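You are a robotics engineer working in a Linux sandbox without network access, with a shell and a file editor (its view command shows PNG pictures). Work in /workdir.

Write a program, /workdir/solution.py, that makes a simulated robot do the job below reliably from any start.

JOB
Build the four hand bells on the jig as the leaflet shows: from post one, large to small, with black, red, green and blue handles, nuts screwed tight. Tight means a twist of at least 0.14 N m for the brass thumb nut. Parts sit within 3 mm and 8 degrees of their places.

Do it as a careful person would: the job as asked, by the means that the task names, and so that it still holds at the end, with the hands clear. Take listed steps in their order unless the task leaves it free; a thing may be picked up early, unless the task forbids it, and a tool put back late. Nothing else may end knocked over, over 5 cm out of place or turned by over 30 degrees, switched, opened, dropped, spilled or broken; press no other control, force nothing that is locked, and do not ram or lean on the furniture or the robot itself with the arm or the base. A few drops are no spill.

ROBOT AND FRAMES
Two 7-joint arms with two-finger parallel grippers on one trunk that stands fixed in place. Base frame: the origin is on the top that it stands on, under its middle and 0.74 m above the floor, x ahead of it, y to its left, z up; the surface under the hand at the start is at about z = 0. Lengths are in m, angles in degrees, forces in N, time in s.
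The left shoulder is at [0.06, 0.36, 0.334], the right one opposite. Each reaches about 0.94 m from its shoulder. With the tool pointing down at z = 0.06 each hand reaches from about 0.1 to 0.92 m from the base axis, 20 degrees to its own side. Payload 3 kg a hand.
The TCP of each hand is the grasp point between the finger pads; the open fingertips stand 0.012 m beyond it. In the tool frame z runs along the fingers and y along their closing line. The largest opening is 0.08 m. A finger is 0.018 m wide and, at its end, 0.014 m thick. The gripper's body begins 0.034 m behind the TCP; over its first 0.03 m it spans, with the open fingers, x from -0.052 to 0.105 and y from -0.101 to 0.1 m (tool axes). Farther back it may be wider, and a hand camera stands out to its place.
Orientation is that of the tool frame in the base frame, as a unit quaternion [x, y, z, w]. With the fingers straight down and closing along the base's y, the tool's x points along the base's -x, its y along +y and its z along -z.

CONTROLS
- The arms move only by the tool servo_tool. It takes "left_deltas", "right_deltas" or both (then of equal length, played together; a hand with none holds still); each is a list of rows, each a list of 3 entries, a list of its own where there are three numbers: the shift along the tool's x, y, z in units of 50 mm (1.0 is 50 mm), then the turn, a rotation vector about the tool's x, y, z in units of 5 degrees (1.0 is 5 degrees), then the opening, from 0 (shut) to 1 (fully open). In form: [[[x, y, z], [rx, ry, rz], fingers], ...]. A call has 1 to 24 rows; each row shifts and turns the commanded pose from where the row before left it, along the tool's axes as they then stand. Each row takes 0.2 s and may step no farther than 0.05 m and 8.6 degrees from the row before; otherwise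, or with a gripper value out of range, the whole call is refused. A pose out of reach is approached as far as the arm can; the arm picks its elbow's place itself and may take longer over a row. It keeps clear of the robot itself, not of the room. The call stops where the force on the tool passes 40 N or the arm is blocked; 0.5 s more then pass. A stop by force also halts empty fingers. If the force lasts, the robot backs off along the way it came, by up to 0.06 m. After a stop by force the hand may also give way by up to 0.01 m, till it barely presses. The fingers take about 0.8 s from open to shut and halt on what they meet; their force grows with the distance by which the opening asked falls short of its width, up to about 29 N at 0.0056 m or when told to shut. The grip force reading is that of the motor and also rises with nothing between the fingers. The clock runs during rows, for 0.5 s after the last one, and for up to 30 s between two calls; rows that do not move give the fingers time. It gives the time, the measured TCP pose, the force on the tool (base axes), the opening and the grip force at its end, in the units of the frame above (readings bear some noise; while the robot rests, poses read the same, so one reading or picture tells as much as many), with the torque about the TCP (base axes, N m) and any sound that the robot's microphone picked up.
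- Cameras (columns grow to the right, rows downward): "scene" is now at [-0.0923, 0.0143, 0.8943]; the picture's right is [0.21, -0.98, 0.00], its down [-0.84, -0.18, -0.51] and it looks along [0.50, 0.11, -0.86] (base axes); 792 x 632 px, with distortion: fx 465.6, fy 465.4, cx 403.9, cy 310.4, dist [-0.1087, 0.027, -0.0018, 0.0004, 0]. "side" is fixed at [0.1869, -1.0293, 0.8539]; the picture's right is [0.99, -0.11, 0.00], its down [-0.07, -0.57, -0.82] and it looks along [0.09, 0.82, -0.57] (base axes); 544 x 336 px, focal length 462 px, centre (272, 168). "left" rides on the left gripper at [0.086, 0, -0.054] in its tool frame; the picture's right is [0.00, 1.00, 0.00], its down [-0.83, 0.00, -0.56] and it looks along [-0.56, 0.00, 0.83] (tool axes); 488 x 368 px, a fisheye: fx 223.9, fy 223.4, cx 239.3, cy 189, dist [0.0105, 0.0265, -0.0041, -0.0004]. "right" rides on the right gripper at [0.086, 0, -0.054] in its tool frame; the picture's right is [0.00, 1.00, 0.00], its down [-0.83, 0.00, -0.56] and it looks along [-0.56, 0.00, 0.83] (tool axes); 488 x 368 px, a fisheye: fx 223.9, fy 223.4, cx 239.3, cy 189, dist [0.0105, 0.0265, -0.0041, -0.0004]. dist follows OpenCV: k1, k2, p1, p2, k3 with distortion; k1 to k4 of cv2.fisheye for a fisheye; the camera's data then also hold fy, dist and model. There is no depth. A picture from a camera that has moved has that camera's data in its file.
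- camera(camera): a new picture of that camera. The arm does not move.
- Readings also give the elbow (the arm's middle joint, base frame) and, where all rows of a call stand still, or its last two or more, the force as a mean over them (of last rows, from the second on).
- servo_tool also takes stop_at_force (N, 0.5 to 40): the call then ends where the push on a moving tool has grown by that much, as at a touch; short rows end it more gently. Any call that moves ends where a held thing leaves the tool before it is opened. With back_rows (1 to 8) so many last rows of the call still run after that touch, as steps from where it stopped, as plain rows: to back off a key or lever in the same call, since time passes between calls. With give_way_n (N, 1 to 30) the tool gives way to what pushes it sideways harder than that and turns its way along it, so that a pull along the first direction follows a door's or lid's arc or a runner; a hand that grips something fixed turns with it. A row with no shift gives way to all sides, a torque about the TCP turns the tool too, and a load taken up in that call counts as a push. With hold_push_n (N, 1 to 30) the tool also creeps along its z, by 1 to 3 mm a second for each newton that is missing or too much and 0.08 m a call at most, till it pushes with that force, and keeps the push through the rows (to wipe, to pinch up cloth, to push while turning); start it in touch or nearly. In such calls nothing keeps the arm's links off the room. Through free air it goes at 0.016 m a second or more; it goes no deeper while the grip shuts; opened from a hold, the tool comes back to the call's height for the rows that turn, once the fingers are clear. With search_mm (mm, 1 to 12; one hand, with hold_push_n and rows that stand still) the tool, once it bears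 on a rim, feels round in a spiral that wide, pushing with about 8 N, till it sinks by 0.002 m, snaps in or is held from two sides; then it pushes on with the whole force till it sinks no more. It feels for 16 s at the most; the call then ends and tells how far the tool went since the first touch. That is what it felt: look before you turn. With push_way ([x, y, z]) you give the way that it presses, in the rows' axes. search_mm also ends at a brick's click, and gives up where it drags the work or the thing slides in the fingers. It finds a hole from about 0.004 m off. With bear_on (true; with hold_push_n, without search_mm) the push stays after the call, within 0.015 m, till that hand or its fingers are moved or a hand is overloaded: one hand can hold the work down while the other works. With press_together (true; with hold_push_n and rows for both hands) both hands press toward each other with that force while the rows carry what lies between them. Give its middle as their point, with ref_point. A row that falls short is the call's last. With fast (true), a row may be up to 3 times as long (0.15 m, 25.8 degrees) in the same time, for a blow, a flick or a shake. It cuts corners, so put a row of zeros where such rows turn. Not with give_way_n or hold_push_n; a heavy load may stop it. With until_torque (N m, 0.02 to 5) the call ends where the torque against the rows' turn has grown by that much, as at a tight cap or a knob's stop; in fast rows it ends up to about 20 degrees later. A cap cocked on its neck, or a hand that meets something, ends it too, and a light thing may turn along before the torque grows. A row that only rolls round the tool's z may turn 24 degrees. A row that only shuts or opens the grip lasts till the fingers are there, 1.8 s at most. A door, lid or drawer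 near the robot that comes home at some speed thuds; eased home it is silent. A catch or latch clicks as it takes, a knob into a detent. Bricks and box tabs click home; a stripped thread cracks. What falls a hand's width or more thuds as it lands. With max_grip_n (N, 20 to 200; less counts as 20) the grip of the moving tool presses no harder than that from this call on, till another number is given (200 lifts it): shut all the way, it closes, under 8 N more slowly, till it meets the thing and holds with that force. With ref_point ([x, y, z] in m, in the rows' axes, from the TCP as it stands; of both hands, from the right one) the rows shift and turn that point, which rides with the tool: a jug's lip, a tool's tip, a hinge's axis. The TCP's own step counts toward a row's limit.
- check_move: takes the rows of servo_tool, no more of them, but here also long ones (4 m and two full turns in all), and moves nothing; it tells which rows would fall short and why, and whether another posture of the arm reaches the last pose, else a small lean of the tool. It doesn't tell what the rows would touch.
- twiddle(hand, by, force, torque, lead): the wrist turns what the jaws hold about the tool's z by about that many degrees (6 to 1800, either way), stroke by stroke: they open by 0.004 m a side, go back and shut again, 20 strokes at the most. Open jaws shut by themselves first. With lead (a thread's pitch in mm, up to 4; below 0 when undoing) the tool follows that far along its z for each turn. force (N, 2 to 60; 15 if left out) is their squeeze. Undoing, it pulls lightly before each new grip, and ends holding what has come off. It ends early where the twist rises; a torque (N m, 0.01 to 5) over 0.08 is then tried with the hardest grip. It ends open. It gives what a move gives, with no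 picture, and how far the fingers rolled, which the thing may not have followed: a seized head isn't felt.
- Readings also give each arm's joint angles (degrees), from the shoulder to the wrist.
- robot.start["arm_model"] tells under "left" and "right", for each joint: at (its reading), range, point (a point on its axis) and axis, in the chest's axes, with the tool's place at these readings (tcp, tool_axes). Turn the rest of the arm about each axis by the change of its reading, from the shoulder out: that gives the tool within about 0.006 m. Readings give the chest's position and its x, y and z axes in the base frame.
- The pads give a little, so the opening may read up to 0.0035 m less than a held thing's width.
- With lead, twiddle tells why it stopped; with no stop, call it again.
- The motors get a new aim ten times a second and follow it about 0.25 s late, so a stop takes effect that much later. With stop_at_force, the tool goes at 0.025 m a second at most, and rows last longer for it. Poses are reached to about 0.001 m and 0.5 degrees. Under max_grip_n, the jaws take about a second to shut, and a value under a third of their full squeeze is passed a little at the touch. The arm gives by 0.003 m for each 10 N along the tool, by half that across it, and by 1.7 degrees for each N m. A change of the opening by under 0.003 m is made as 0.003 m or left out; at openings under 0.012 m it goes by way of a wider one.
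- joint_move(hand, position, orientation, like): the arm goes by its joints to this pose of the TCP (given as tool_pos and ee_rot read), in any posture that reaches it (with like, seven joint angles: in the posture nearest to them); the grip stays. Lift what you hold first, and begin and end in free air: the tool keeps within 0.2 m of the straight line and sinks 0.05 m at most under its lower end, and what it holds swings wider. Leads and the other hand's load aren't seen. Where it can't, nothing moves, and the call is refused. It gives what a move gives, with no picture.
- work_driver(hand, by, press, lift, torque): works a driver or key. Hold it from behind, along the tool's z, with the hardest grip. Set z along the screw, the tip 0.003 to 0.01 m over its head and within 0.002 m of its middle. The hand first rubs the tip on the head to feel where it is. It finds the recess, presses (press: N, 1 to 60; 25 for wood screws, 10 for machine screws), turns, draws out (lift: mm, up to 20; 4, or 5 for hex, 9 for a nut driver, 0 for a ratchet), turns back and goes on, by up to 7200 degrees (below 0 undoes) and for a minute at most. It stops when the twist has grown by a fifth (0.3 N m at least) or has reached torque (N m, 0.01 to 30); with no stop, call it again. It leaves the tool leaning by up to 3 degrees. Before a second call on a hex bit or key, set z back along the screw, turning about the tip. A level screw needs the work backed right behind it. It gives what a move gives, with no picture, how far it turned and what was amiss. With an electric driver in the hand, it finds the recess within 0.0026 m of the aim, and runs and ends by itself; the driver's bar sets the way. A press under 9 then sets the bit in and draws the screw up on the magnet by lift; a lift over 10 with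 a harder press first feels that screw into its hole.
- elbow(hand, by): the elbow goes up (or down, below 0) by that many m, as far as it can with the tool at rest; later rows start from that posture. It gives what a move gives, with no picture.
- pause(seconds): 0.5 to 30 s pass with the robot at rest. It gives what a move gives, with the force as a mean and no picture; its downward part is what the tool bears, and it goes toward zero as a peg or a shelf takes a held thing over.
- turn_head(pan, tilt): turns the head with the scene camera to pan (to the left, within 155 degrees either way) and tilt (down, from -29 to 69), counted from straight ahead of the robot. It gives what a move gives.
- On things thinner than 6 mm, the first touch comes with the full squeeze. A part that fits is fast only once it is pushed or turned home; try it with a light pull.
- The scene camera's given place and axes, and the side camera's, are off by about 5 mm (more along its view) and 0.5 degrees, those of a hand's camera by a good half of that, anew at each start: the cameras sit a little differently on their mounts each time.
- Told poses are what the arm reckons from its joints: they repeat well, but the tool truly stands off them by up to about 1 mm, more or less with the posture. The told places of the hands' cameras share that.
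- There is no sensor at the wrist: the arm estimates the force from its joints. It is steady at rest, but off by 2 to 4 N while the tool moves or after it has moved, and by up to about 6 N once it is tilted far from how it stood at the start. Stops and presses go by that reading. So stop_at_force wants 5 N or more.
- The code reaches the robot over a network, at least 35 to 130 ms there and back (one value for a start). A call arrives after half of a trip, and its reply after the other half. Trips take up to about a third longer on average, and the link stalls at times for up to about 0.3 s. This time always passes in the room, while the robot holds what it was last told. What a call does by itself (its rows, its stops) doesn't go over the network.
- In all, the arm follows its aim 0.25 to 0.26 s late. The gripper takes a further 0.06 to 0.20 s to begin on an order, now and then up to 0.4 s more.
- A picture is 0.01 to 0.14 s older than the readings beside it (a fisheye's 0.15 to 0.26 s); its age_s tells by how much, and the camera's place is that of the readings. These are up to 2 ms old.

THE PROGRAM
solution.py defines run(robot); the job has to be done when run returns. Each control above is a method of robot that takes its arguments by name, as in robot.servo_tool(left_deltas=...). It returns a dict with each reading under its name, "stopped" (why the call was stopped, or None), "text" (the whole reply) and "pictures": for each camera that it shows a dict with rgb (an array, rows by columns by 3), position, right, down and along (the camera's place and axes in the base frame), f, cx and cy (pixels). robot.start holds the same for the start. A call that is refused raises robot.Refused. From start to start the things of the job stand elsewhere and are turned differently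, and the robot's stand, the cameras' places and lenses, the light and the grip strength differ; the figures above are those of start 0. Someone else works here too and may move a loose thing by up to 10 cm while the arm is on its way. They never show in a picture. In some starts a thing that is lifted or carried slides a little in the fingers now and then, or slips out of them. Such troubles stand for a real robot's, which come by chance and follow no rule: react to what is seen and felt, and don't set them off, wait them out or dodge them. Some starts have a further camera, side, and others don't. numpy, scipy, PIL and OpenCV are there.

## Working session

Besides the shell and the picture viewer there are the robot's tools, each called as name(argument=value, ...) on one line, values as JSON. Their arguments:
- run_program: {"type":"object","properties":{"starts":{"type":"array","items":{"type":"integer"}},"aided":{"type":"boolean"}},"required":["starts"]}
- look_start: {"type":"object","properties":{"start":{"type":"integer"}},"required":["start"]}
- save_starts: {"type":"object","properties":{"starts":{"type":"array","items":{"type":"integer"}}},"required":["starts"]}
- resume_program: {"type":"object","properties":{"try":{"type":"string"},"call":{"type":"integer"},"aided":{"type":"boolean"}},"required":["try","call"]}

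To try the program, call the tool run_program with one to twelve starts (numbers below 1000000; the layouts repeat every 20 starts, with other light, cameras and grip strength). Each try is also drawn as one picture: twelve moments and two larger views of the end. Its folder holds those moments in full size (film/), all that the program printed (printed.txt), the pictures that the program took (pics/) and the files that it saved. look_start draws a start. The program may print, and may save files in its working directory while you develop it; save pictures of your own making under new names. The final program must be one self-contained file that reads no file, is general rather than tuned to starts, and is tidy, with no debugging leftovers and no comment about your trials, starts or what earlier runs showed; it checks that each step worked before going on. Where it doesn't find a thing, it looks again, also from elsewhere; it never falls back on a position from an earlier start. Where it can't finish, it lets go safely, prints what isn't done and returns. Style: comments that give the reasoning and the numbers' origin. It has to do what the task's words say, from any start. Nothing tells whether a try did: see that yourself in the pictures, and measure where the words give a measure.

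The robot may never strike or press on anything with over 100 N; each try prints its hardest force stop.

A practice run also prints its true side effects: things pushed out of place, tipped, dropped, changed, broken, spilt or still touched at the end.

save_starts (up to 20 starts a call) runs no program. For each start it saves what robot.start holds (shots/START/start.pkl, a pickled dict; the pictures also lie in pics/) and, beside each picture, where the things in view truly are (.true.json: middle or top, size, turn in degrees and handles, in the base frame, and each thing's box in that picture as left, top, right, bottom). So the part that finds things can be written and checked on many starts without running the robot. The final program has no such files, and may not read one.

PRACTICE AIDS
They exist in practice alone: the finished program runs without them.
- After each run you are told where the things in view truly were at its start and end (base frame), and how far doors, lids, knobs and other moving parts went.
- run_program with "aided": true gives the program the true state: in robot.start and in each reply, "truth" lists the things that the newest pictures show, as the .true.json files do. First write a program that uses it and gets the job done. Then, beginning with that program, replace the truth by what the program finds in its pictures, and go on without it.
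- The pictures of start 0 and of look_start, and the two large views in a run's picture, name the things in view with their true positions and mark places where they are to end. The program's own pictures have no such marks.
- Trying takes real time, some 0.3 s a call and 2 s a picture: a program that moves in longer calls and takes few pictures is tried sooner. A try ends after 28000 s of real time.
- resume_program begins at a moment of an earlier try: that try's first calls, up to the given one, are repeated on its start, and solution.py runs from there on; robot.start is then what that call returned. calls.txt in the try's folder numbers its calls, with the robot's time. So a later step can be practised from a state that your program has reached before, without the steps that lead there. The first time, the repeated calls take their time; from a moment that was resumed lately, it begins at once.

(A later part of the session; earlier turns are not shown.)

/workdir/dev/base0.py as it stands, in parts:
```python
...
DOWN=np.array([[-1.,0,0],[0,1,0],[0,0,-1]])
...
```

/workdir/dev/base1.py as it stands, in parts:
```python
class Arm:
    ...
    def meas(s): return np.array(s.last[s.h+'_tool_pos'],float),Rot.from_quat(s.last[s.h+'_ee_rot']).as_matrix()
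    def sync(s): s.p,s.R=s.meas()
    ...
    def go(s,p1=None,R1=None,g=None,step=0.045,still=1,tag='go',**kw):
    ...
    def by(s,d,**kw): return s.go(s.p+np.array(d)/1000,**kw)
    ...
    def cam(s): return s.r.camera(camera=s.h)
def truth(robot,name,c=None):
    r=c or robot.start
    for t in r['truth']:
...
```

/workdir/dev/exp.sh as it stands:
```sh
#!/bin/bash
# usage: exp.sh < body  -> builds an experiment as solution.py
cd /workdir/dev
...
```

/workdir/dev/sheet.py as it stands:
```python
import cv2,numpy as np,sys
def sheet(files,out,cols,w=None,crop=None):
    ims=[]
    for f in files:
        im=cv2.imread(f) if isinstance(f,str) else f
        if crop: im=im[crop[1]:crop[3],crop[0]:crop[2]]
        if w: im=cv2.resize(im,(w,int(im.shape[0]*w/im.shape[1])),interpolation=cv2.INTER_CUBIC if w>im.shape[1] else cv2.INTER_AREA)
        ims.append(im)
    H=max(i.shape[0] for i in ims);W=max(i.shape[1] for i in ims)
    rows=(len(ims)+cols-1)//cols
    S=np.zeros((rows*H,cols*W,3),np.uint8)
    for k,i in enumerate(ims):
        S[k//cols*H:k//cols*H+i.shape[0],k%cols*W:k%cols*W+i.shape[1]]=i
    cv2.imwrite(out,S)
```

View /workdir/dev/a.png

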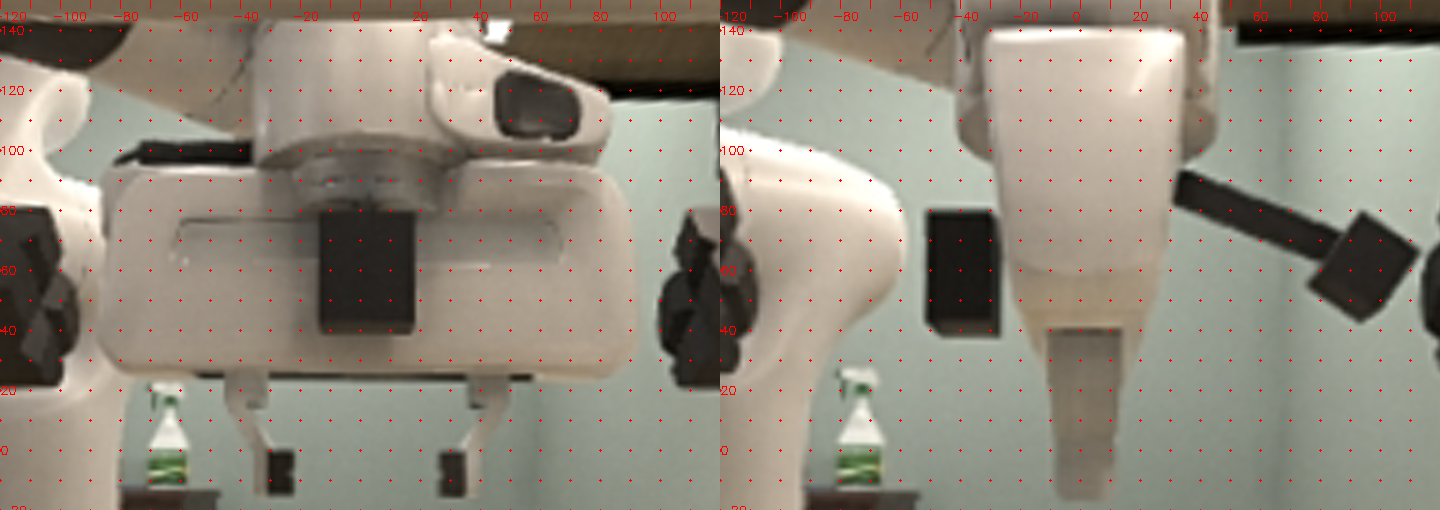

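resume_program(try="008_start0", call=227, aided=true)

```text
start 0: the program ran to its end; ended at 454 s after 30 calls; force stops 0; side effects: none; picture: runs/009_start0/film.png
truly, at the start (base frame, m): hand bell jig middle [0.295, 0.19, 0.035], turned -90.0 degrees; clapper rod middle [0.43, 0.57, 0.078], turned -90.0 degrees; bell cup middle [0.35, 0.447, 0.031], turned 90.0 degrees; copper ferrule middle [0.301, -0.051, 0.011], turned -50.0 degrees; black bell handle middle [0.232, -0.25, 0.026], turned 118.0 degrees; clapper rod middle [0.43, 0.52, 0.078], turned -90.0 degrees; bell cup middle [0.28, 0.526, 0.029], turned 17.0 degrees; copper ferrule middle [0.355, -0.078, 0.011], turned -146.0 degrees; red bell handle middle [0.41, -0.063, 0.032], turned -92.0 degrees; clapper rod middle [0.43, 0.47, 0.078], turned -90.0 degrees; bell cup middle [0.35, 0.543, 0.027], turned 90.0 degrees; copper ferrule middle [0.305, -0.131, 0.011], turned -7.0 degrees; green bell handle middle [0.369, -0.211, 0.032], turned 7.0 degrees; clapper rod middle [0.43, 0.42, 0.078], turned -90.0 degrees; bell cup middle [0.235, 0.421, 0.025], turned 58.0 degrees; copper ferrule middle [0.204, -0.189, 0.005], turned -171.0 degrees
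truly, at the end (base frame, m): hand bell jig middle [0.295, 0.19, 0.035], turned -90.0 degrees; clapper rod middle [0.43, 0.57, 0.078], turned -90.0 degrees; bell cup middle [0.295, 0.073, 0.05], turned 85.0 degrees; copper ferrule middle [0.301, -0.051, 0.011], turned -50.0 degrees; black bell handle middle [0.232, -0.25, 0.026], turned 118.0 degrees; clapper rod middle [0.43, 0.52, 0.078], turned -90.0 degrees; bell cup middle [0.28, 0.526, 0.029], turned 17.0 degrees; copper ferrule middle [0.355, -0.078, 0.011], turned -146.0 degrees; red bell handle middle [0.295, 0.072, 0.111], turned -95.0 degrees; clapper rod middle [0.43, 0.47, 0.078], turned -90.0 degrees; bell cup middle [0.35, 0.543, 0.027], turned 90.0 degrees; copper ferrule middle [0.295, 0.073, 0.08], turned 85.0 degrees; green bell handle middle [0.369, -0.211, 0.032], turned 7.0 degrees; clapper rod middle [0.295, 0.073, 0.102], turned -95.0 degrees; bell cup middle [0.235, 0.421, 0.025], turned 58.0 degrees; copper ferrule middle [0.204, -0.189, 0.005], turned -171.0 degrees
0.79, 1.2]
left_torque: [0.11, 0.21, -0.09]
left_finger_gap: 0.0562
left_grasp_force: 0.0
left_joint angles: [-11.2, -24.3, -3.0, 156.8, -1.5, 47.2, -13.1]
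left_elbow: [0.0051, 0.354, 0.6562]
right_tool_pos: [0.2947, 0.073, 0.1506]
right_ee_rot: [-0.002, 1.0, 0.007, 0.001]
right_ft_force: [1.5, 1.2, -0.9]
right_mean force: [1.49, 1.12, -1.02]
right_torque: [-0.15, 0.19, 0.15]
right_finger_gap: 0.0317
right_grasp_force: 0.0
right_joint angles: [-40.1, -37.4, 103.0, 135.4, 53.1, 48.2, 24.9]
right_elbow: [-0.0471, -0.1649, 0.574]
chest position: [0.0002, 0.0, 0.334]
chest axes: [[1.0, 0.0, 0.0], [0.0, 1.0, 0.0], [0.0, 0.0, 1.0]]
head pan, tilt: [12.0, 59.3]
fingers rolled: 720.0
strokes: 5
 440.5 r twiddle    [294.   72.2 150.4]  F [0.7, 0.6, -0.4] T [-0.01, 0.04, 0.18] gap 0.0317 0.0 q [-39 -38 102 136  55  48  24] ['fingers rolled: 720.0', 'strokes: 5']
11, 0.79, 1.29]
left_torque: [0.08, 0.21, -0.08]
left_finger_gap: 0.0562
left_grasp_force: 0.0
left_joint angles: [-11.2, -24.3, -3.0, 156.8, -1.5, 47.2, -13.1]
left_elbow: [0.0051, 0.354, 0.6562]
right_tool_pos: [0.294, 0.0722, 0.1504]
right_ee_rot: [-0.002, 1.0, 0.013, 0.001]
right_ft_force: [0.7, 0.6, -0.4]
right_mean force: [0.64, 0.66, -0.37]
right_torque: [-0.01, 0.04, 0.18]
right_finger_gap: 0.0317
right_grasp_force: 0.0
right_joint angles: [-39.4, -38.0, 102.5, 135.9, 54.8, 48.0, 23.6]
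right_elbow: [-0.0499, -0.1649, 0.572]
chest position: [0.0002, 0.0, 0.334]
chest axes: [[1.0, 0.0, 0.0], [0.0, 1.0, 0.0], [0.0, 0.0, 1.0]]
head pan, tilt: [12.0, 59.3]
fingers rolled: 720.0
strokes: 5
 454.3 r twiddle    [294.1  72.4 150.3]  F [0.8, -0.1, -0.9] T [-0.02, 0.08, 0.06] gap 0.0317 0.0 q [-38 -45 100 135  61  53  64] ['fingers rolled: 28.0', 'strokes: 2', 'stopped: the twist at the wrist rose to the torque asked for']
p: 0.0562
left_grasp_force: 0.0
left_joint angles: [-11.2, -24.3, -3.0, 156.8, -1.5, 47.2, -13.1]
left_elbow: [0.0051, 0.354, 0.6562]
right_tool_pos: [0.2941, 0.0724, 0.1503]
right_ee_rot: [0.369, 0.929, 0.012, -0.003]
right_ft_force: [0.8, -0.1, -0.9]
right_mean force: [0.86, -0.14, -0.81]
right_torque: [-0.02, 0.08, 0.06]
right_finger_gap: 0.0317
right_grasp_force: 0.0
right_joint angles: [-37.7, -45.0, 99.9, 135.1, 60.9, 53.4, 63.9]
right_elbow: [-0.075, -0.1532, 0.548]
chest position: [0.0002, 0.0, 0.334]
chest axes: [[1.0, 0.0, 0.0], [0.0, 1.0, 0.0], [0.0, 0.0, 1.0]]
head pan, tilt: [12.0, 59.3]
fingers rolled: 28.0
strokes: 2
stopped: the twist at the wrist rose to the torque asked for
```

```bash
cd /workdir; cut -c1-420 runs/009*/printed.txt | grep -v ' fix \|^left\|^right_\|^chest\|^head' | head -50; cd dev;  python3 -c "
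from sheet import *
import glob
f=sorted(glob.glob('../runs/009_start0/pics/*right.png'));print([x[-13:-10] for x in f[-11:]])
sheet(f[-10:],'b.png',5,w=380,crop=(170,150,310,320))
"
```

```text
 278.8 r go         [296.5  73.1 164.3] [-0.5  0.1  0.3] F [0.6, 0.9, -0.4] T [-0.09, 0.06, 0.14] gap 0.0196 28.7 q [-49 -19 112 137  28  40  41] 
 281.5 r ins 2 0    [296.8  73.9 160.6] [-0.2  0.9 12.6] F [0.3, 0.5, -0.2] T [0.09, 0.03, 0.18] gap 0.0196 28.8 q [-50 -20 113 137  30  39  40] ['stopped in row 3 (right hand): TOUCH']
 282.5 r go         [297.1  72.5 163.4] [ 0.3 -1.4 -0.6] F [0.1, 0.6, -1.3] T [0.1, -0.03, 0.16] gap 0.0196 28.7 q [-49 -19 112 137  29  40  41] 
 283.4 r go         [295.1  73.6 163.7] [ 0.1 -0.6 -0.3] F [0.5, 0.3, -0.4] T [0.11, -0.01, 0.08] gap 0.0196 28.7 q [-49 -19 112 137  29  40  41] 
 287.7 r ins 0 1.2  [294.9  75.  160.4] [-0.1  0.8 12.4] F [0.5, 0.7, 1.0] T [0.05, 0.05, 0.05] gap 0.0196 28.9 q [-50 -20 113 137  30  39  40] ['stopped in row 3 (right hand): TOUCH']
 288.7 r go         [295.3  74.8 163.7] [ 0.4 -0.2 -0.3] F [0.4, 0.9, -1.4] T [0.01, -0.03, -0.02] gap 0.0196 29.0 q [-49 -19 112 137  29  40  41] 
 289.6 r go         [294.7  72.8 163.7] [-0.3 -0.2 -0.3] F [0.2, 0.7, -0.3] T [0.01, 0.02, 0.03] gap 0.0196 28.2 q [-48 -19 111 137  29  40  41] 
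 294.1 r ins 0 0    [295.3  73.3 154.7] [0.3 0.3 6.7] F [0.1, -0.3, 0.6] T [-0.04, -0.08, 0.09] gap 0.0196 28.8 q [-50 -21 114 137  31  39  40] ['stopped in row 4 (right hand): TOUCH']
 295.1 r go         [295.3  73.3 154.6] [ 0.   0.  -0.1] F [0.2, 0.1, -0.3] T [-0.02, -0.08, 0.09] gap 0.0315 0.0 q [-50 -21 114 137  31  39  40] 
 296.1 r go         [295.4  73.1 184.6] [ 0.1 -0.2 -0.1] F [1.4, 0.4, -0.5] T [0.02, 0.09, -0.09] gap 0.0315 0.0 q [-42 -17 105 137  25  42  44] 
 297.1 r go         [295.2  73.9 154.7] [-0.1  0.6  0. ] F [-0.3, 1.0, 0.9] T [-0.05, -0.08, 0.12] gap 0.0315 0.1 q [-50 -21 114 137  31  39  40] 
 345.8 r twiddle    [294.7  73.  152.7]  F [1.2, 0.8, -0.1] T [-0.01, 0.08, 0.13] gap 0.0317 0.1 q [-41 -35 104 136  50  47  27] ['fingers rolled: 720.0', 'strokes: 5']
e: [1.05, 0.81, 1.19]
fingers rolled: 720.0
strokes: 5
 393.4 r twiddle    [294.7  73.  150.6]  F [1.5, 1.2, -0.9] T [-0.15, 0.19, 0.15] gap 0.0317 0.0 q [-40 -37 103 135  53  48  25] ['fingers rolled: 720.0', 'strokes: 5']
.06, 0.79, 1.2]
fingers rolled: 720.0
strokes: 5
 440.5 r twiddle    [294.   72.2 150.4]  F [0.7, 0.6, -0.4] T [-0.01, 0.04, 0.18] gap 0.0317 0.0 q [-39 -38 102 136  55  48  24] ['fingers rolled: 720.0', 'strokes: 5']
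11, 0.79, 1.29]
fingers rolled: 720.0
strokes: 5
 454.3 r twiddle    [294.1  72.4 150.3]  F [0.8, -0.1, -0.9] T [-0.02, 0.08, 0.06] gap 0.0317 0.0 q [-38 -45 100 135  61  53  64] ['fingers rolled: 28.0', 'strokes: 2', 'stopped: the twist at the wrist rose to the torque asked for']
p: 0.0562
fingers rolled: 28.0
strokes: 2
stopped: the twist at the wrist rose to the torque asked for
['264', '268', '274', '281', '283', '285', '287', '290', '293', '296', '298']
```

View /workdir/dev/b.png

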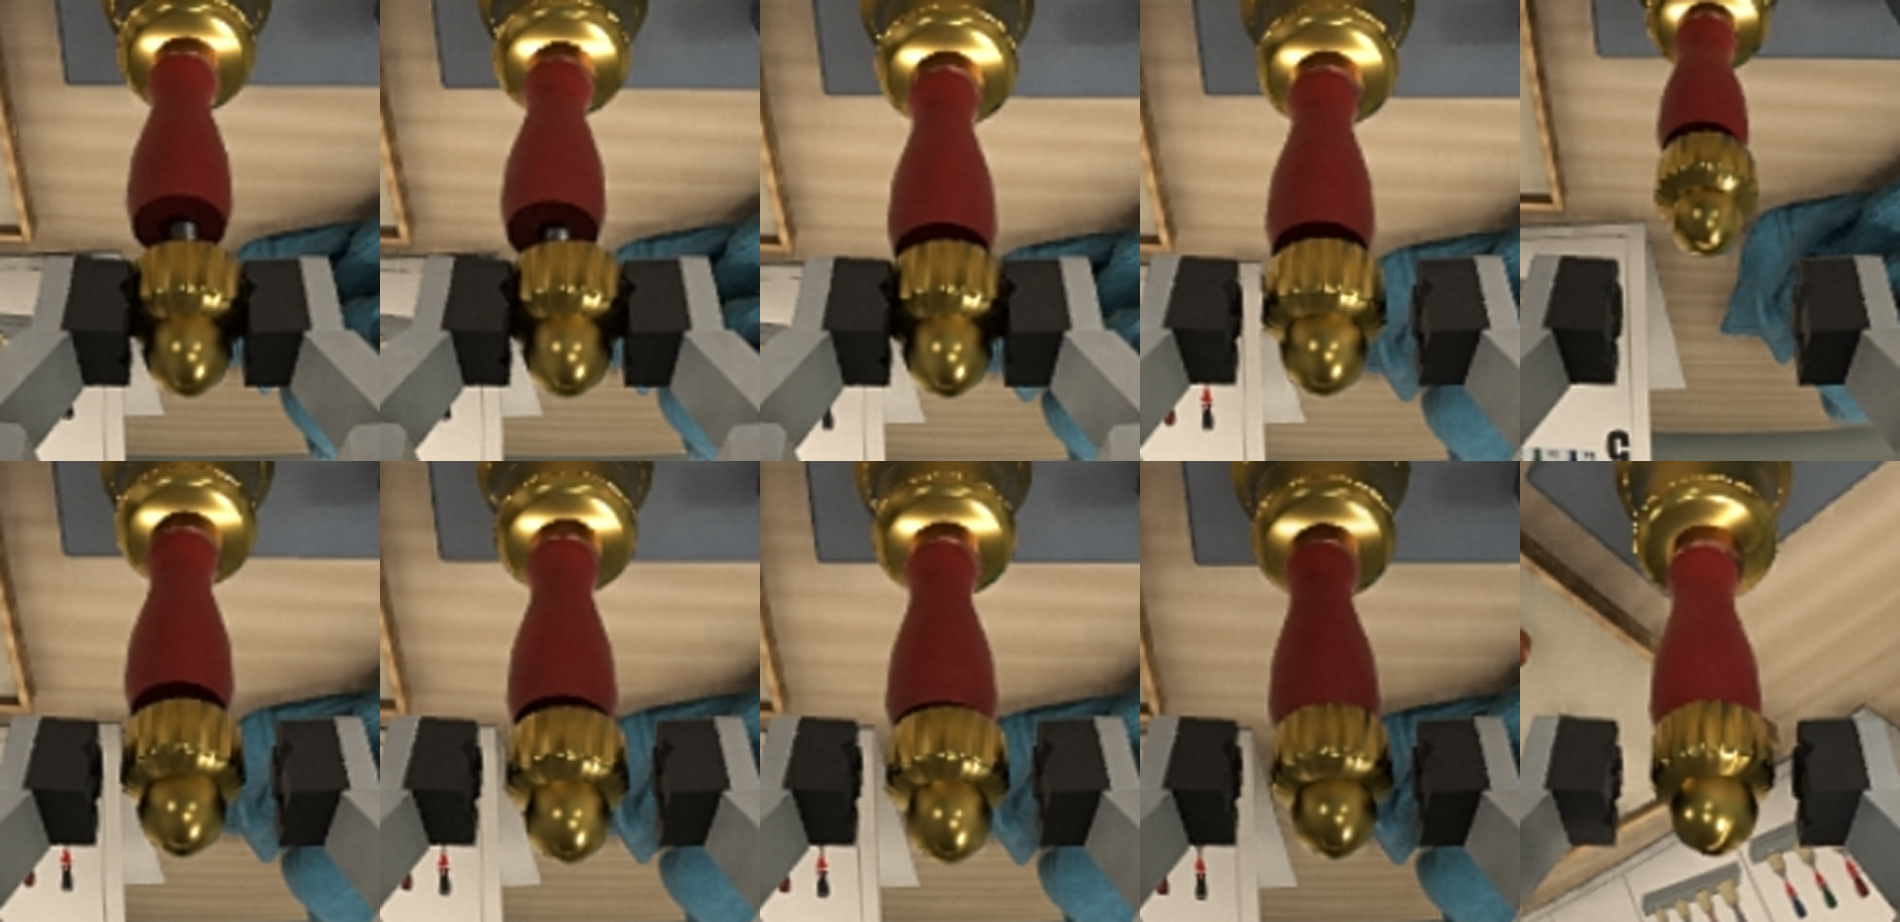

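```bash
cd /workdir/dev
tail -8 ../runs/009_start0/calls.txt
./exp.sh <<'E'
def run(robot):
    H=Arm(robot,'right')
    H.by([0,0,1.5]);H.go(g=0,still=0)
    Z=[0,0,0]
    def roll(d,n=1):
        H.last=robot.servo_tool(right_deltas=[[Z,[0,0,d/5/n],0]]*n+[[Z,Z,0]]*3)
        r=H.last;q=r['right_ee_rot']
        print('roll',d,'yaw',round(float(np.degrees(np.arctan2(*(H.meas()[1]@DOWN.T)[[1,0],0]))),1),'Tz',r['right_torque'][2],'gap',r['right_finger_gap'],[l for l in r['text'].split('\n') if 'sound' in l or 'heard' in l or 'crack' in l],r['stopped'])
    for i in range(4): roll(-0.0001)
    for i in range(26): roll(3)
    H.sync();H.cam();H.go(g=0.4,still=0);H.by([0,0,30]);truth(robot,'',H.cam())
E
```

```text
250 345.8 s twiddle
251 345.8 s camera
252 393.4 s twiddle
253 393.4 s camera
254 440.5 s twiddle
255 440.5 s camera
256 454.3 s twiddle
257 454.4 s camera
```

```bash
cd /workdir; ls; ls dev runs; cat dev/base0.py dev/base1.py dev/kin.py dev/exp.sh
```

```text
dev
pics
runs
shots
solution.py
start0
dev:
a.png
b.png
base0.py
base1.py
cam.py
exp.sh
kin.py
sheet.py

runs:
002_start0
003_start12
004_start12
005_start0
006_start0
007_start0
008_start0
009_start0
import numpy as np, cv2, math
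from scipy.spatial.transform import Rotation as Rot
DOWN=np.array([[-1.,0,0],[0,1,0],[0,0,-1]])
def orient(yaw=0,pitch=0):
    return Rot.from_euler('z',yaw,degrees=True).as_matrix()@Rot.from_euler('y',pitch,degrees=True).as_matrix()@DOWN
class Bot:
    def __init__(s,robot):
        s.r=robot; s.last=robot.start; s.grip={h:min(1,robot.start[h+'_finger_gap']/0.08) for h in('left','right')}
    def pose(s,h):
        return np.array(s.last[h+'_tool_pos'],float),Rot.from_quat(s.last[h+'_ee_rot']).as_matrix()
    def rows(s,p,R,p1,R1,g,step=0.045,n=None):
        rv=Rot.from_matrix(R.T@R1).as_rotvec()
        n=n or max(1,int(math.ceil(np.linalg.norm(p1-p)/step)),int(math.ceil(np.degrees(np.linalg.norm(rv))/8.3)))
        out=[];dR=Rot.from_rotvec(rv/n).as_matrix()
        for i in range(n):
            out.append([list(map(float,R.T@((p1-p)/n)/0.05)),list(map(float,np.degrees(rv/n)/5)),g]); R=R@dR
        return out
    def go(s,h,p1,R1=None,g=None,step=0.045,**kw):
        p,R=s.pose(h); p1=np.array(p1,float)
        if R1 is None:R1=R
        if g is not None:s.grip[h]=g
        rows=s.rows(p,R,p1,R1,s.grip[h],step)
        for i in range(0,len(rows),24):
            s.last=s.r.servo_tool(**{h+'_deltas':rows[i:i+24]},**kw)
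            if s.last['stopped']:break
        q,Q=s.pose(h)
        print(h,'go',p1.round(4),'err mm',((q-p1)*1e3).round(1),np.degrees(Rot.from_matrix(Q@R1.T).as_rotvec()).round(2),'F',s.last[h+'_ft_force'],'gap',s.last[h+'_finger_gap'],s.last['stopped'],list(s.last.get('pictures',{})),s.last['t'],s.last[h+'_joint angles'])
        return s.last
    def look(s,h,cam,target,yaw,g=None):
        cam=np.array(cam,float);d=np.array(target)-cam
        pitch=np.degrees(np.arctan2(np.hypot(d[0],d[1]),-d[2]))
        R=orient(yaw,34.1-pitch)
        s.go(h,cam-R@np.array([0.086,0,-0.054]),R,g)
        return s.r.camera(camera=h)
def jm(b,h,p,R,like=None):
    kw={} if like is None else dict(like=[float(x) for x in like])
    b.last=b.r.joint_move(hand=h,position=[float(x) for x in p],orientation=Rot.from_matrix(R).as_quat().tolist(),**kw)
    q,Q=b.pose(h)
    print('JM',h,np.round(p,3),'err',((q-p)*1e3).round(1),np.degrees(Rot.from_matrix(Q@R.T).as_rotvec()).round(2),'like',None if like is None else np.round(like),'got',b.last[h+'_joint angles'],b.last['t'],b.last['stopped'])
def best(h,p,R,cond=lambda Q:True):
    Q=ik(h,np.array(p),R,2);sc=margin(Q).min(1)-0.05*np.abs(Q[:,2])-1000*(1-(np.ones(len(Q))*cond(Q)));return Q[sc.argmax()]
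class Arm:
    def __init__(s,robot,h):
        s.r=robot;s.h=h;s.last=robot.start;s.g=min(1,robot.start[h+'_finger_gap']/0.08);s.sync()
        if robot.start[h+'_grasp_force']>10: s.g=0
    def meas(s): return np.array(s.last[s.h+'_tool_pos'],float),Rot.from_quat(s.last[s.h+'_ee_rot']).as_matrix()
    def sync(s): s.p,s.R=s.meas()
    def log(s,tag,p1=None):
        q,Q=s.meas();r=s.last;h=s.h
        extra=[l for l in r['text'].split('\n') if not any(l.startswith(k) for k in('t:','left_','right_','chest','head','left joints','right joints'))]
        print(f"{r['t']:6.1f} {h[0]} {tag:10s}",(q*1e3).round(1),'' if p1 is None else ((q-p1)*1e3).round(1),'F',r[h+'_ft_force'],'T',r[h+'_torque'],'gap',r[h+'_finger_gap'],r[h+'_grasp_force'],'q',np.round(r[h+'_joint angles']).astype(int),[e[:230].replace('the force on the tool changed by as much as was asked; the commanded pose now lies on the row\'s line, as far along as the tool got','TOUCH') for e in extra] or '')
    def go(s,p1=None,R1=None,g=None,step=0.045,still=1,tag='go',**kw):
        p1=s.p if p1 is None else np.array(p1,float);R1=s.R if R1 is None else R1
        if g is not None:s.g=g
        rows=Bot.rows(None,s.p,s.R,p1,R1,s.g,step)+[[[0,0,0],[0,0,0],s.g]]*still
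        for i in range(0,len(rows),24):
            s.last=s.r.servo_tool(**{s.h+'_deltas':rows[i:i+24]},**kw)
            if s.last['stopped']:break
        s.p,s.R=p1,R1
        s.log(tag,p1)
        if s.last['stopped'] or np.linalg.norm(s.meas()[0]-p1)>0.002 or 'hold_push_n' in kw: s.sync()
        return s.last
    def by(s,d,**kw): return s.go(s.p+np.array(d)/1000,**kw)
    def fix(s,p1):
        p1=np.array(p1,float)
        for i in range(2):
            e=p1-s.meas()[0]
            if np.hypot(*e[:2])<0.00035:break
            up=s.R.T@np.array([0,0,0.004])/0.05;c=s.R.T@(e*[0.8,0.8,0])/0.05
            Z=[0,0,0]
            s.last=s.r.servo_tool(**{s.h+'_deltas':[[(up+c).tolist(),Z,s.g],[Z,Z,s.g],[(-up/2).tolist(),Z,s.g],[(-up/2).tolist(),Z,s.g],[Z,Z,s.g]]});s.log('fix',p1)
        s.p=p1
    def jm(s,p,R,cond=lambda Q:(abs(Q[:,4])<40)):
        q=best(s.h,p,R,cond)
        s.last=s.r.joint_move(hand=s.h,position=[float(x) for x in p],orientation=Rot.from_matrix(R).as_quat().tolist(),like=[float(x) for x in q])
        s.p,s.R=np.array(p,float),R;s.log('jm',s.p)
    def cam(s): return s.r.camera(camera=s.h)
def truth(robot,name,c=None):
    r=c or robot.start
    for t in r['truth']:
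        if name in t['name'] and abs(t['centre'][1]-0.19)<0.19: print('   truth',t['name'],t['centre'],t['yaw'],t['tilt'],t['foot_top_z'])
import numpy as np,pickle
from scipy.spatial.transform import Rotation as Rot
UP,FORE,KNEE,OFF,HAND=0.316,0.384,0.0825,0.088,0.207
def unit(v): return v/np.linalg.norm(v,axis=-1,keepdims=True)
def ang(a,b,n): return np.degrees(np.arctan2((np.cross(a,b)*n).sum(-1),(a*b).sum(-1)))
def poe(m,q):
    R=np.eye(3);t=np.zeros(3);pts=[];axs=[]
    for p,a,d in zip(np.array(m['point']),np.array(m['axis']),np.radians(np.array(q)-m['at'])):
        pts.append(R@p+t);axs.append(R@a)
        Q=Rot.from_rotvec(unit(a)*d).as_matrix()
        t=t+R@(p-Q@p);R=R@Q
    return R@np.array(m['tcp'])+t+[0,0,.334],R@np.array(m['tool_axes']).T,np.array(pts)+[0,0,.334],np.array(axs)
def ik(side,p,R,step=3):
    s=1 if side=='right' else -1
    S=np.array([0.06,-0.36*s,0.334])
    q7=np.tile(np.arange(-208,119,step,dtype=float),2); br=np.repeat([1,-1],len(q7)//2)
    a=np.radians(q7*s)[:,None]
    u=-np.cos(a)*R[:,0]+np.sin(a)*R[:,1]
    z=R[:,2]
    W=p-HAND*z-OFF*u
    a6=np.cross(u,z)
    d=np.linalg.norm(W-S,axis=1);e=(W-S)/d[:,None]
    L1,L2=np.hypot(UP,KNEE),np.hypot(FORE,KNEE);b1,b2=np.arctan2(KNEE,UP),np.arctan2(KNEE,FORE)
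    with np.errstate(invalid='ignore'):
        inner=np.arccos((L1*L1+L2*L2-d*d)/(2*L1*L2))
        q4=np.pi-inner+b1+b2
        beta=np.arcsin(L1*np.sin(inner)/d)+b2
        k=(e*a6).sum(1); m=unit(a6-k[:,None]*e); n=np.cross(e,m)
        c=-k/np.sqrt(1-k*k)/np.tan(beta)
        w=c[:,None]*m+(br*np.sqrt(1-c*c))[:,None]*n
    a5=np.cos(beta)[:,None]*e+np.sin(beta)[:,None]*w
    a4=np.cross(e,w)
    a3=np.cos(beta-q4)[:,None]*e+np.sin(beta-q4)[:,None]*w
    q5=ang(a4,a6,a5);q6=ang(a5,z,a6)
    out=[]
    for sg in(1,-1):
        q2=sg*np.degrees(np.arccos(a3[:,2]));q1=np.arctan2(sg*a3[:,1],sg*a3[:,0])
        a2=np.c_[-np.sin(q1),np.cos(q1),0*q1]
        out.append(np.c_[s*np.degrees(q1),q2,s*ang(a2,a4,a3),np.degrees(q4),s*q5,q6,q7])
    Q=np.vstack(out);return Q[np.isfinite(Q).all(1)]
LO=np.array([-164,-99,-164,6,-164,-33,-209]);HI=np.array([164,99,164,174,164,179,119])
def margin(Q): return np.minimum(Q-LO,HI-Q)
if __name__=='__main__':
    np.set_printoptions(precision=1,suppress=True,linewidth=150)
    d=pickle.load(open('../shots/0/start.pkl','rb'))
    for side in('left','right'):
        m=d['arm_model'][side];q=np.array(m['at'])
        p,R,pts,axs=poe(m,q)
        Q=ik(side,p,R,0.1);i=np.abs(Q-q).max(1).argmin();print(q,Q[i])
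        Q=ik(side,p,R,20)
        print(max(np.abs(poe(m,x)[0]-p).max() for x in Q),max(np.abs(poe(m,x)[1]-R).max() for x in Q))
#!/bin/bash
# usage: exp.sh < body  -> builds an experiment as solution.py
cd /workdir/dev
( cat base0.py base1.py; sed -n '1,/^if __name__/p' kin.py | sed '$d'; cat ) > ../solution.py
```

```bash
cd /workdir; cat dev/cam.py dev/sheet.py; tail -30 solution.py
```

```text
import numpy as np,cv2,json,pickle
class Cam:
    def __init__(s,p):
        s.pos=np.array(p['position'],float); s.R=np.array([p['right'],p['down'],p['along']],float)
        s.K=np.array([[p['f'],0,p['cx']],[0,p.get('fy',p['f']),p['cy']],[0,0,1.]])
        s.model=p.get('model'); s.d=np.array(p.get('dist',[0,0,0,0,0]),float)
        s.rgb=p.get('rgb')
    def proj(s,P):
        P=np.atleast_2d(np.array(P,float)); c=(P-s.pos)@s.R.T
        if s.model=='fisheye':
            r=np.hypot(c[:,0],c[:,1])+1e-12; th=np.arctan2(r,c[:,2]); t2=th*th
            td=th*(1+t2*(s.d[0]+t2*(s.d[1]+t2*(s.d[2]+t2*s.d[3]))))
            return np.c_[s.K[0,0]*td*c[:,0]/r+s.K[0,2],s.K[1,1]*td*c[:,1]/r+s.K[1,2]]
        return cv2.projectPoints(c,np.zeros(3),np.zeros(3),s.K,s.d)[0][:,0]
    def ray(s,uv):
        uv=np.array(uv,float).reshape(-1,1,2)
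        n=cv2.fisheye.undistortPoints(uv,s.K,s.d) if s.model=='fisheye' else cv2.undistortPoints(uv,s.K,s.d)
        d=np.c_[n[:,0],np.ones(len(n))]@s.R
        return d/np.linalg.norm(d,axis=1)[:,None]
    def plane(s,uv,z):
        d=s.ray(uv); return s.pos+d*((z-s.pos[2])/d[:,2])[:,None]
def tri(rays):
    A=np.zeros((3,3));b=np.zeros(3)
    for o,d in rays:
        M=np.eye(3)-np.outer(d,d);A+=M;b+=M@o
    return np.linalg.solve(A,b)
def load(png):
    p=json.load(open(png[:-4]+'.json')); p['rgb']=cv2.imread(png)[...,::-1].copy(); return Cam(p)
def rect(c,o,ex,ey,x0,x1,y0,y1,s=10,grid=5):
    "view of the plane o+a*ex+b*ey, a in x0..x1, b in y0..y1 (mm), s px/mm, b upward"
    a=np.arange(x0,x1,1/s);b=np.arange(y1,y0,-1/s);A,B=np.meshgrid(a,b)
    P=np.array(o)+(A.reshape(-1,1)*np.array(ex)+B.reshape(-1,1)*np.array(ey))/1000
    uv=c.proj(P).astype(np.float32).reshape(len(b),len(a),2)
    im=cv2.remap(np.ascontiguousarray(c.rgb[...,::-1]),uv[...,0],uv[...,1],cv2.INTER_CUBIC)
    if grid:
        for x in range(int(np.ceil(x0/grid))*grid,int(x1),grid):
            u=int((x-x0)*s);cv2.line(im,(u,0),(u,8),(0,0,255),1)
            if x%(2*grid)==0:cv2.putText(im,str(x),(u-8,20),0,0.4,(0,0,255))
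            for y in range(int(np.ceil(y0/grid))*grid,int(y1),grid):
                cv2.circle(im,(u,int((y1-y)*s)),1,(0,0,255),-1)
        for y in range(int(np.ceil(y0/grid))*grid,int(y1),grid):
            v=int((y1-y)*s)
            if y%(2*grid)==0:cv2.putText(im,str(y),(0,v+4),0,0.4,(0,0,255))
    return im
def side(c,o,x0,x1,y0,y1,s=10):
    d=np.array(o)-c.pos;d[2]=0;d/=np.linalg.norm(d)
    return rect(c,o,[d[1],-d[0],0],[0,0,1],x0,x1,y0,y1,s)
import cv2,numpy as np,sys
def sheet(files,out,cols,w=None,crop=None):
    ims=[]
    for f in files:
        im=cv2.imread(f) if isinstance(f,str) else f
        if crop: im=im[crop[1]:crop[3],crop[0]:crop[2]]
        if w: im=cv2.resize(im,(w,int(im.shape[0]*w/im.shape[1])),interpolation=cv2.INTER_CUBIC if w>im.shape[1] else cv2.INTER_AREA)
        ims.append(im)
    H=max(i.shape[0] for i in ims);W=max(i.shape[1] for i in ims)
    rows=(len(ims)+cols-1)//cols
    S=np.zeros((rows*H,cols*W,3),np.uint8)
    for k,i in enumerate(ims):
        S[k//cols*H:k//cols*H+i.shape[0],k%cols*W:k%cols*W+i.shape[1]]=i
    cv2.imwrite(out,S)
    with np.errstate(invalid='ignore'):
        inner=np.arccos((L1*L1+L2*L2-d*d)/(2*L1*L2))
        q4=np.pi-inner+b1+b2
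        beta=np.arcsin(L1*np.sin(inner)/d)+b2
        k=(e*a6).sum(1); m=unit(a6-k[:,None]*e); n=np.cross(e,m)
        c=-k/np.sqrt(1-k*k)/np.tan(beta)
        w=c[:,None]*m+(br*np.sqrt(1-c*c))[:,None]*n
    a5=np.cos(beta)[:,None]*e+np.sin(beta)[:,None]*w
    a4=np.cross(e,w)
    a3=np.cos(beta-q4)[:,None]*e+np.sin(beta-q4)[:,None]*w
    q5=ang(a4,a6,a5);q6=ang(a5,z,a6)
    out=[]
    for sg in(1,-1):
        q2=sg*np.degrees(np.arccos(a3[:,2]));q1=np.arctan2(sg*a3[:,1],sg*a3[:,0])
        a2=np.c_[-np.sin(q1),np.cos(q1),0*q1]
        out.append(np.c_[s*np.degrees(q1),q2,s*ang(a2,a4,a3),np.degrees(q4),s*q5,q6,q7])
    Q=np.vstack(out);return Q[np.isfinite(Q).all(1)]
LO=np.array([-164,-99,-164,6,-164,-33,-209]);HI=np.array([164,99,164,174,164,179,119])
def margin(Q): return np.minimum(Q-LO,HI-Q)
def run(robot):
    H=Arm(robot,'right')
    H.by([0,0,1.5]);H.go(g=0,still=0)
    Z=[0,0,0]
    def roll(d,n=1):
        H.last=robot.servo_tool(right_deltas=[[Z,[0,0,d/5/n],0]]*n+[[Z,Z,0]]*3)
        r=H.last;q=r['right_ee_rot']
        print('roll',d,'yaw',round(float(np.degrees(np.arctan2(*(H.meas()[1]@DOWN.T)[[1,0],0]))),1),'Tz',r['right_torque'][2],'gap',r['right_finger_gap'],[l for l in r['text'].split('\n') if 'sound' in l or 'heard' in l or 'crack' in l],r['stopped'])
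    for i in range(4): roll(-0.0001)
    for i in range(26): roll(3)
    H.sync();H.cam();H.go(g=0.4,still=0);H.by([0,0,30]);truth(robot,'',H.cam())
```

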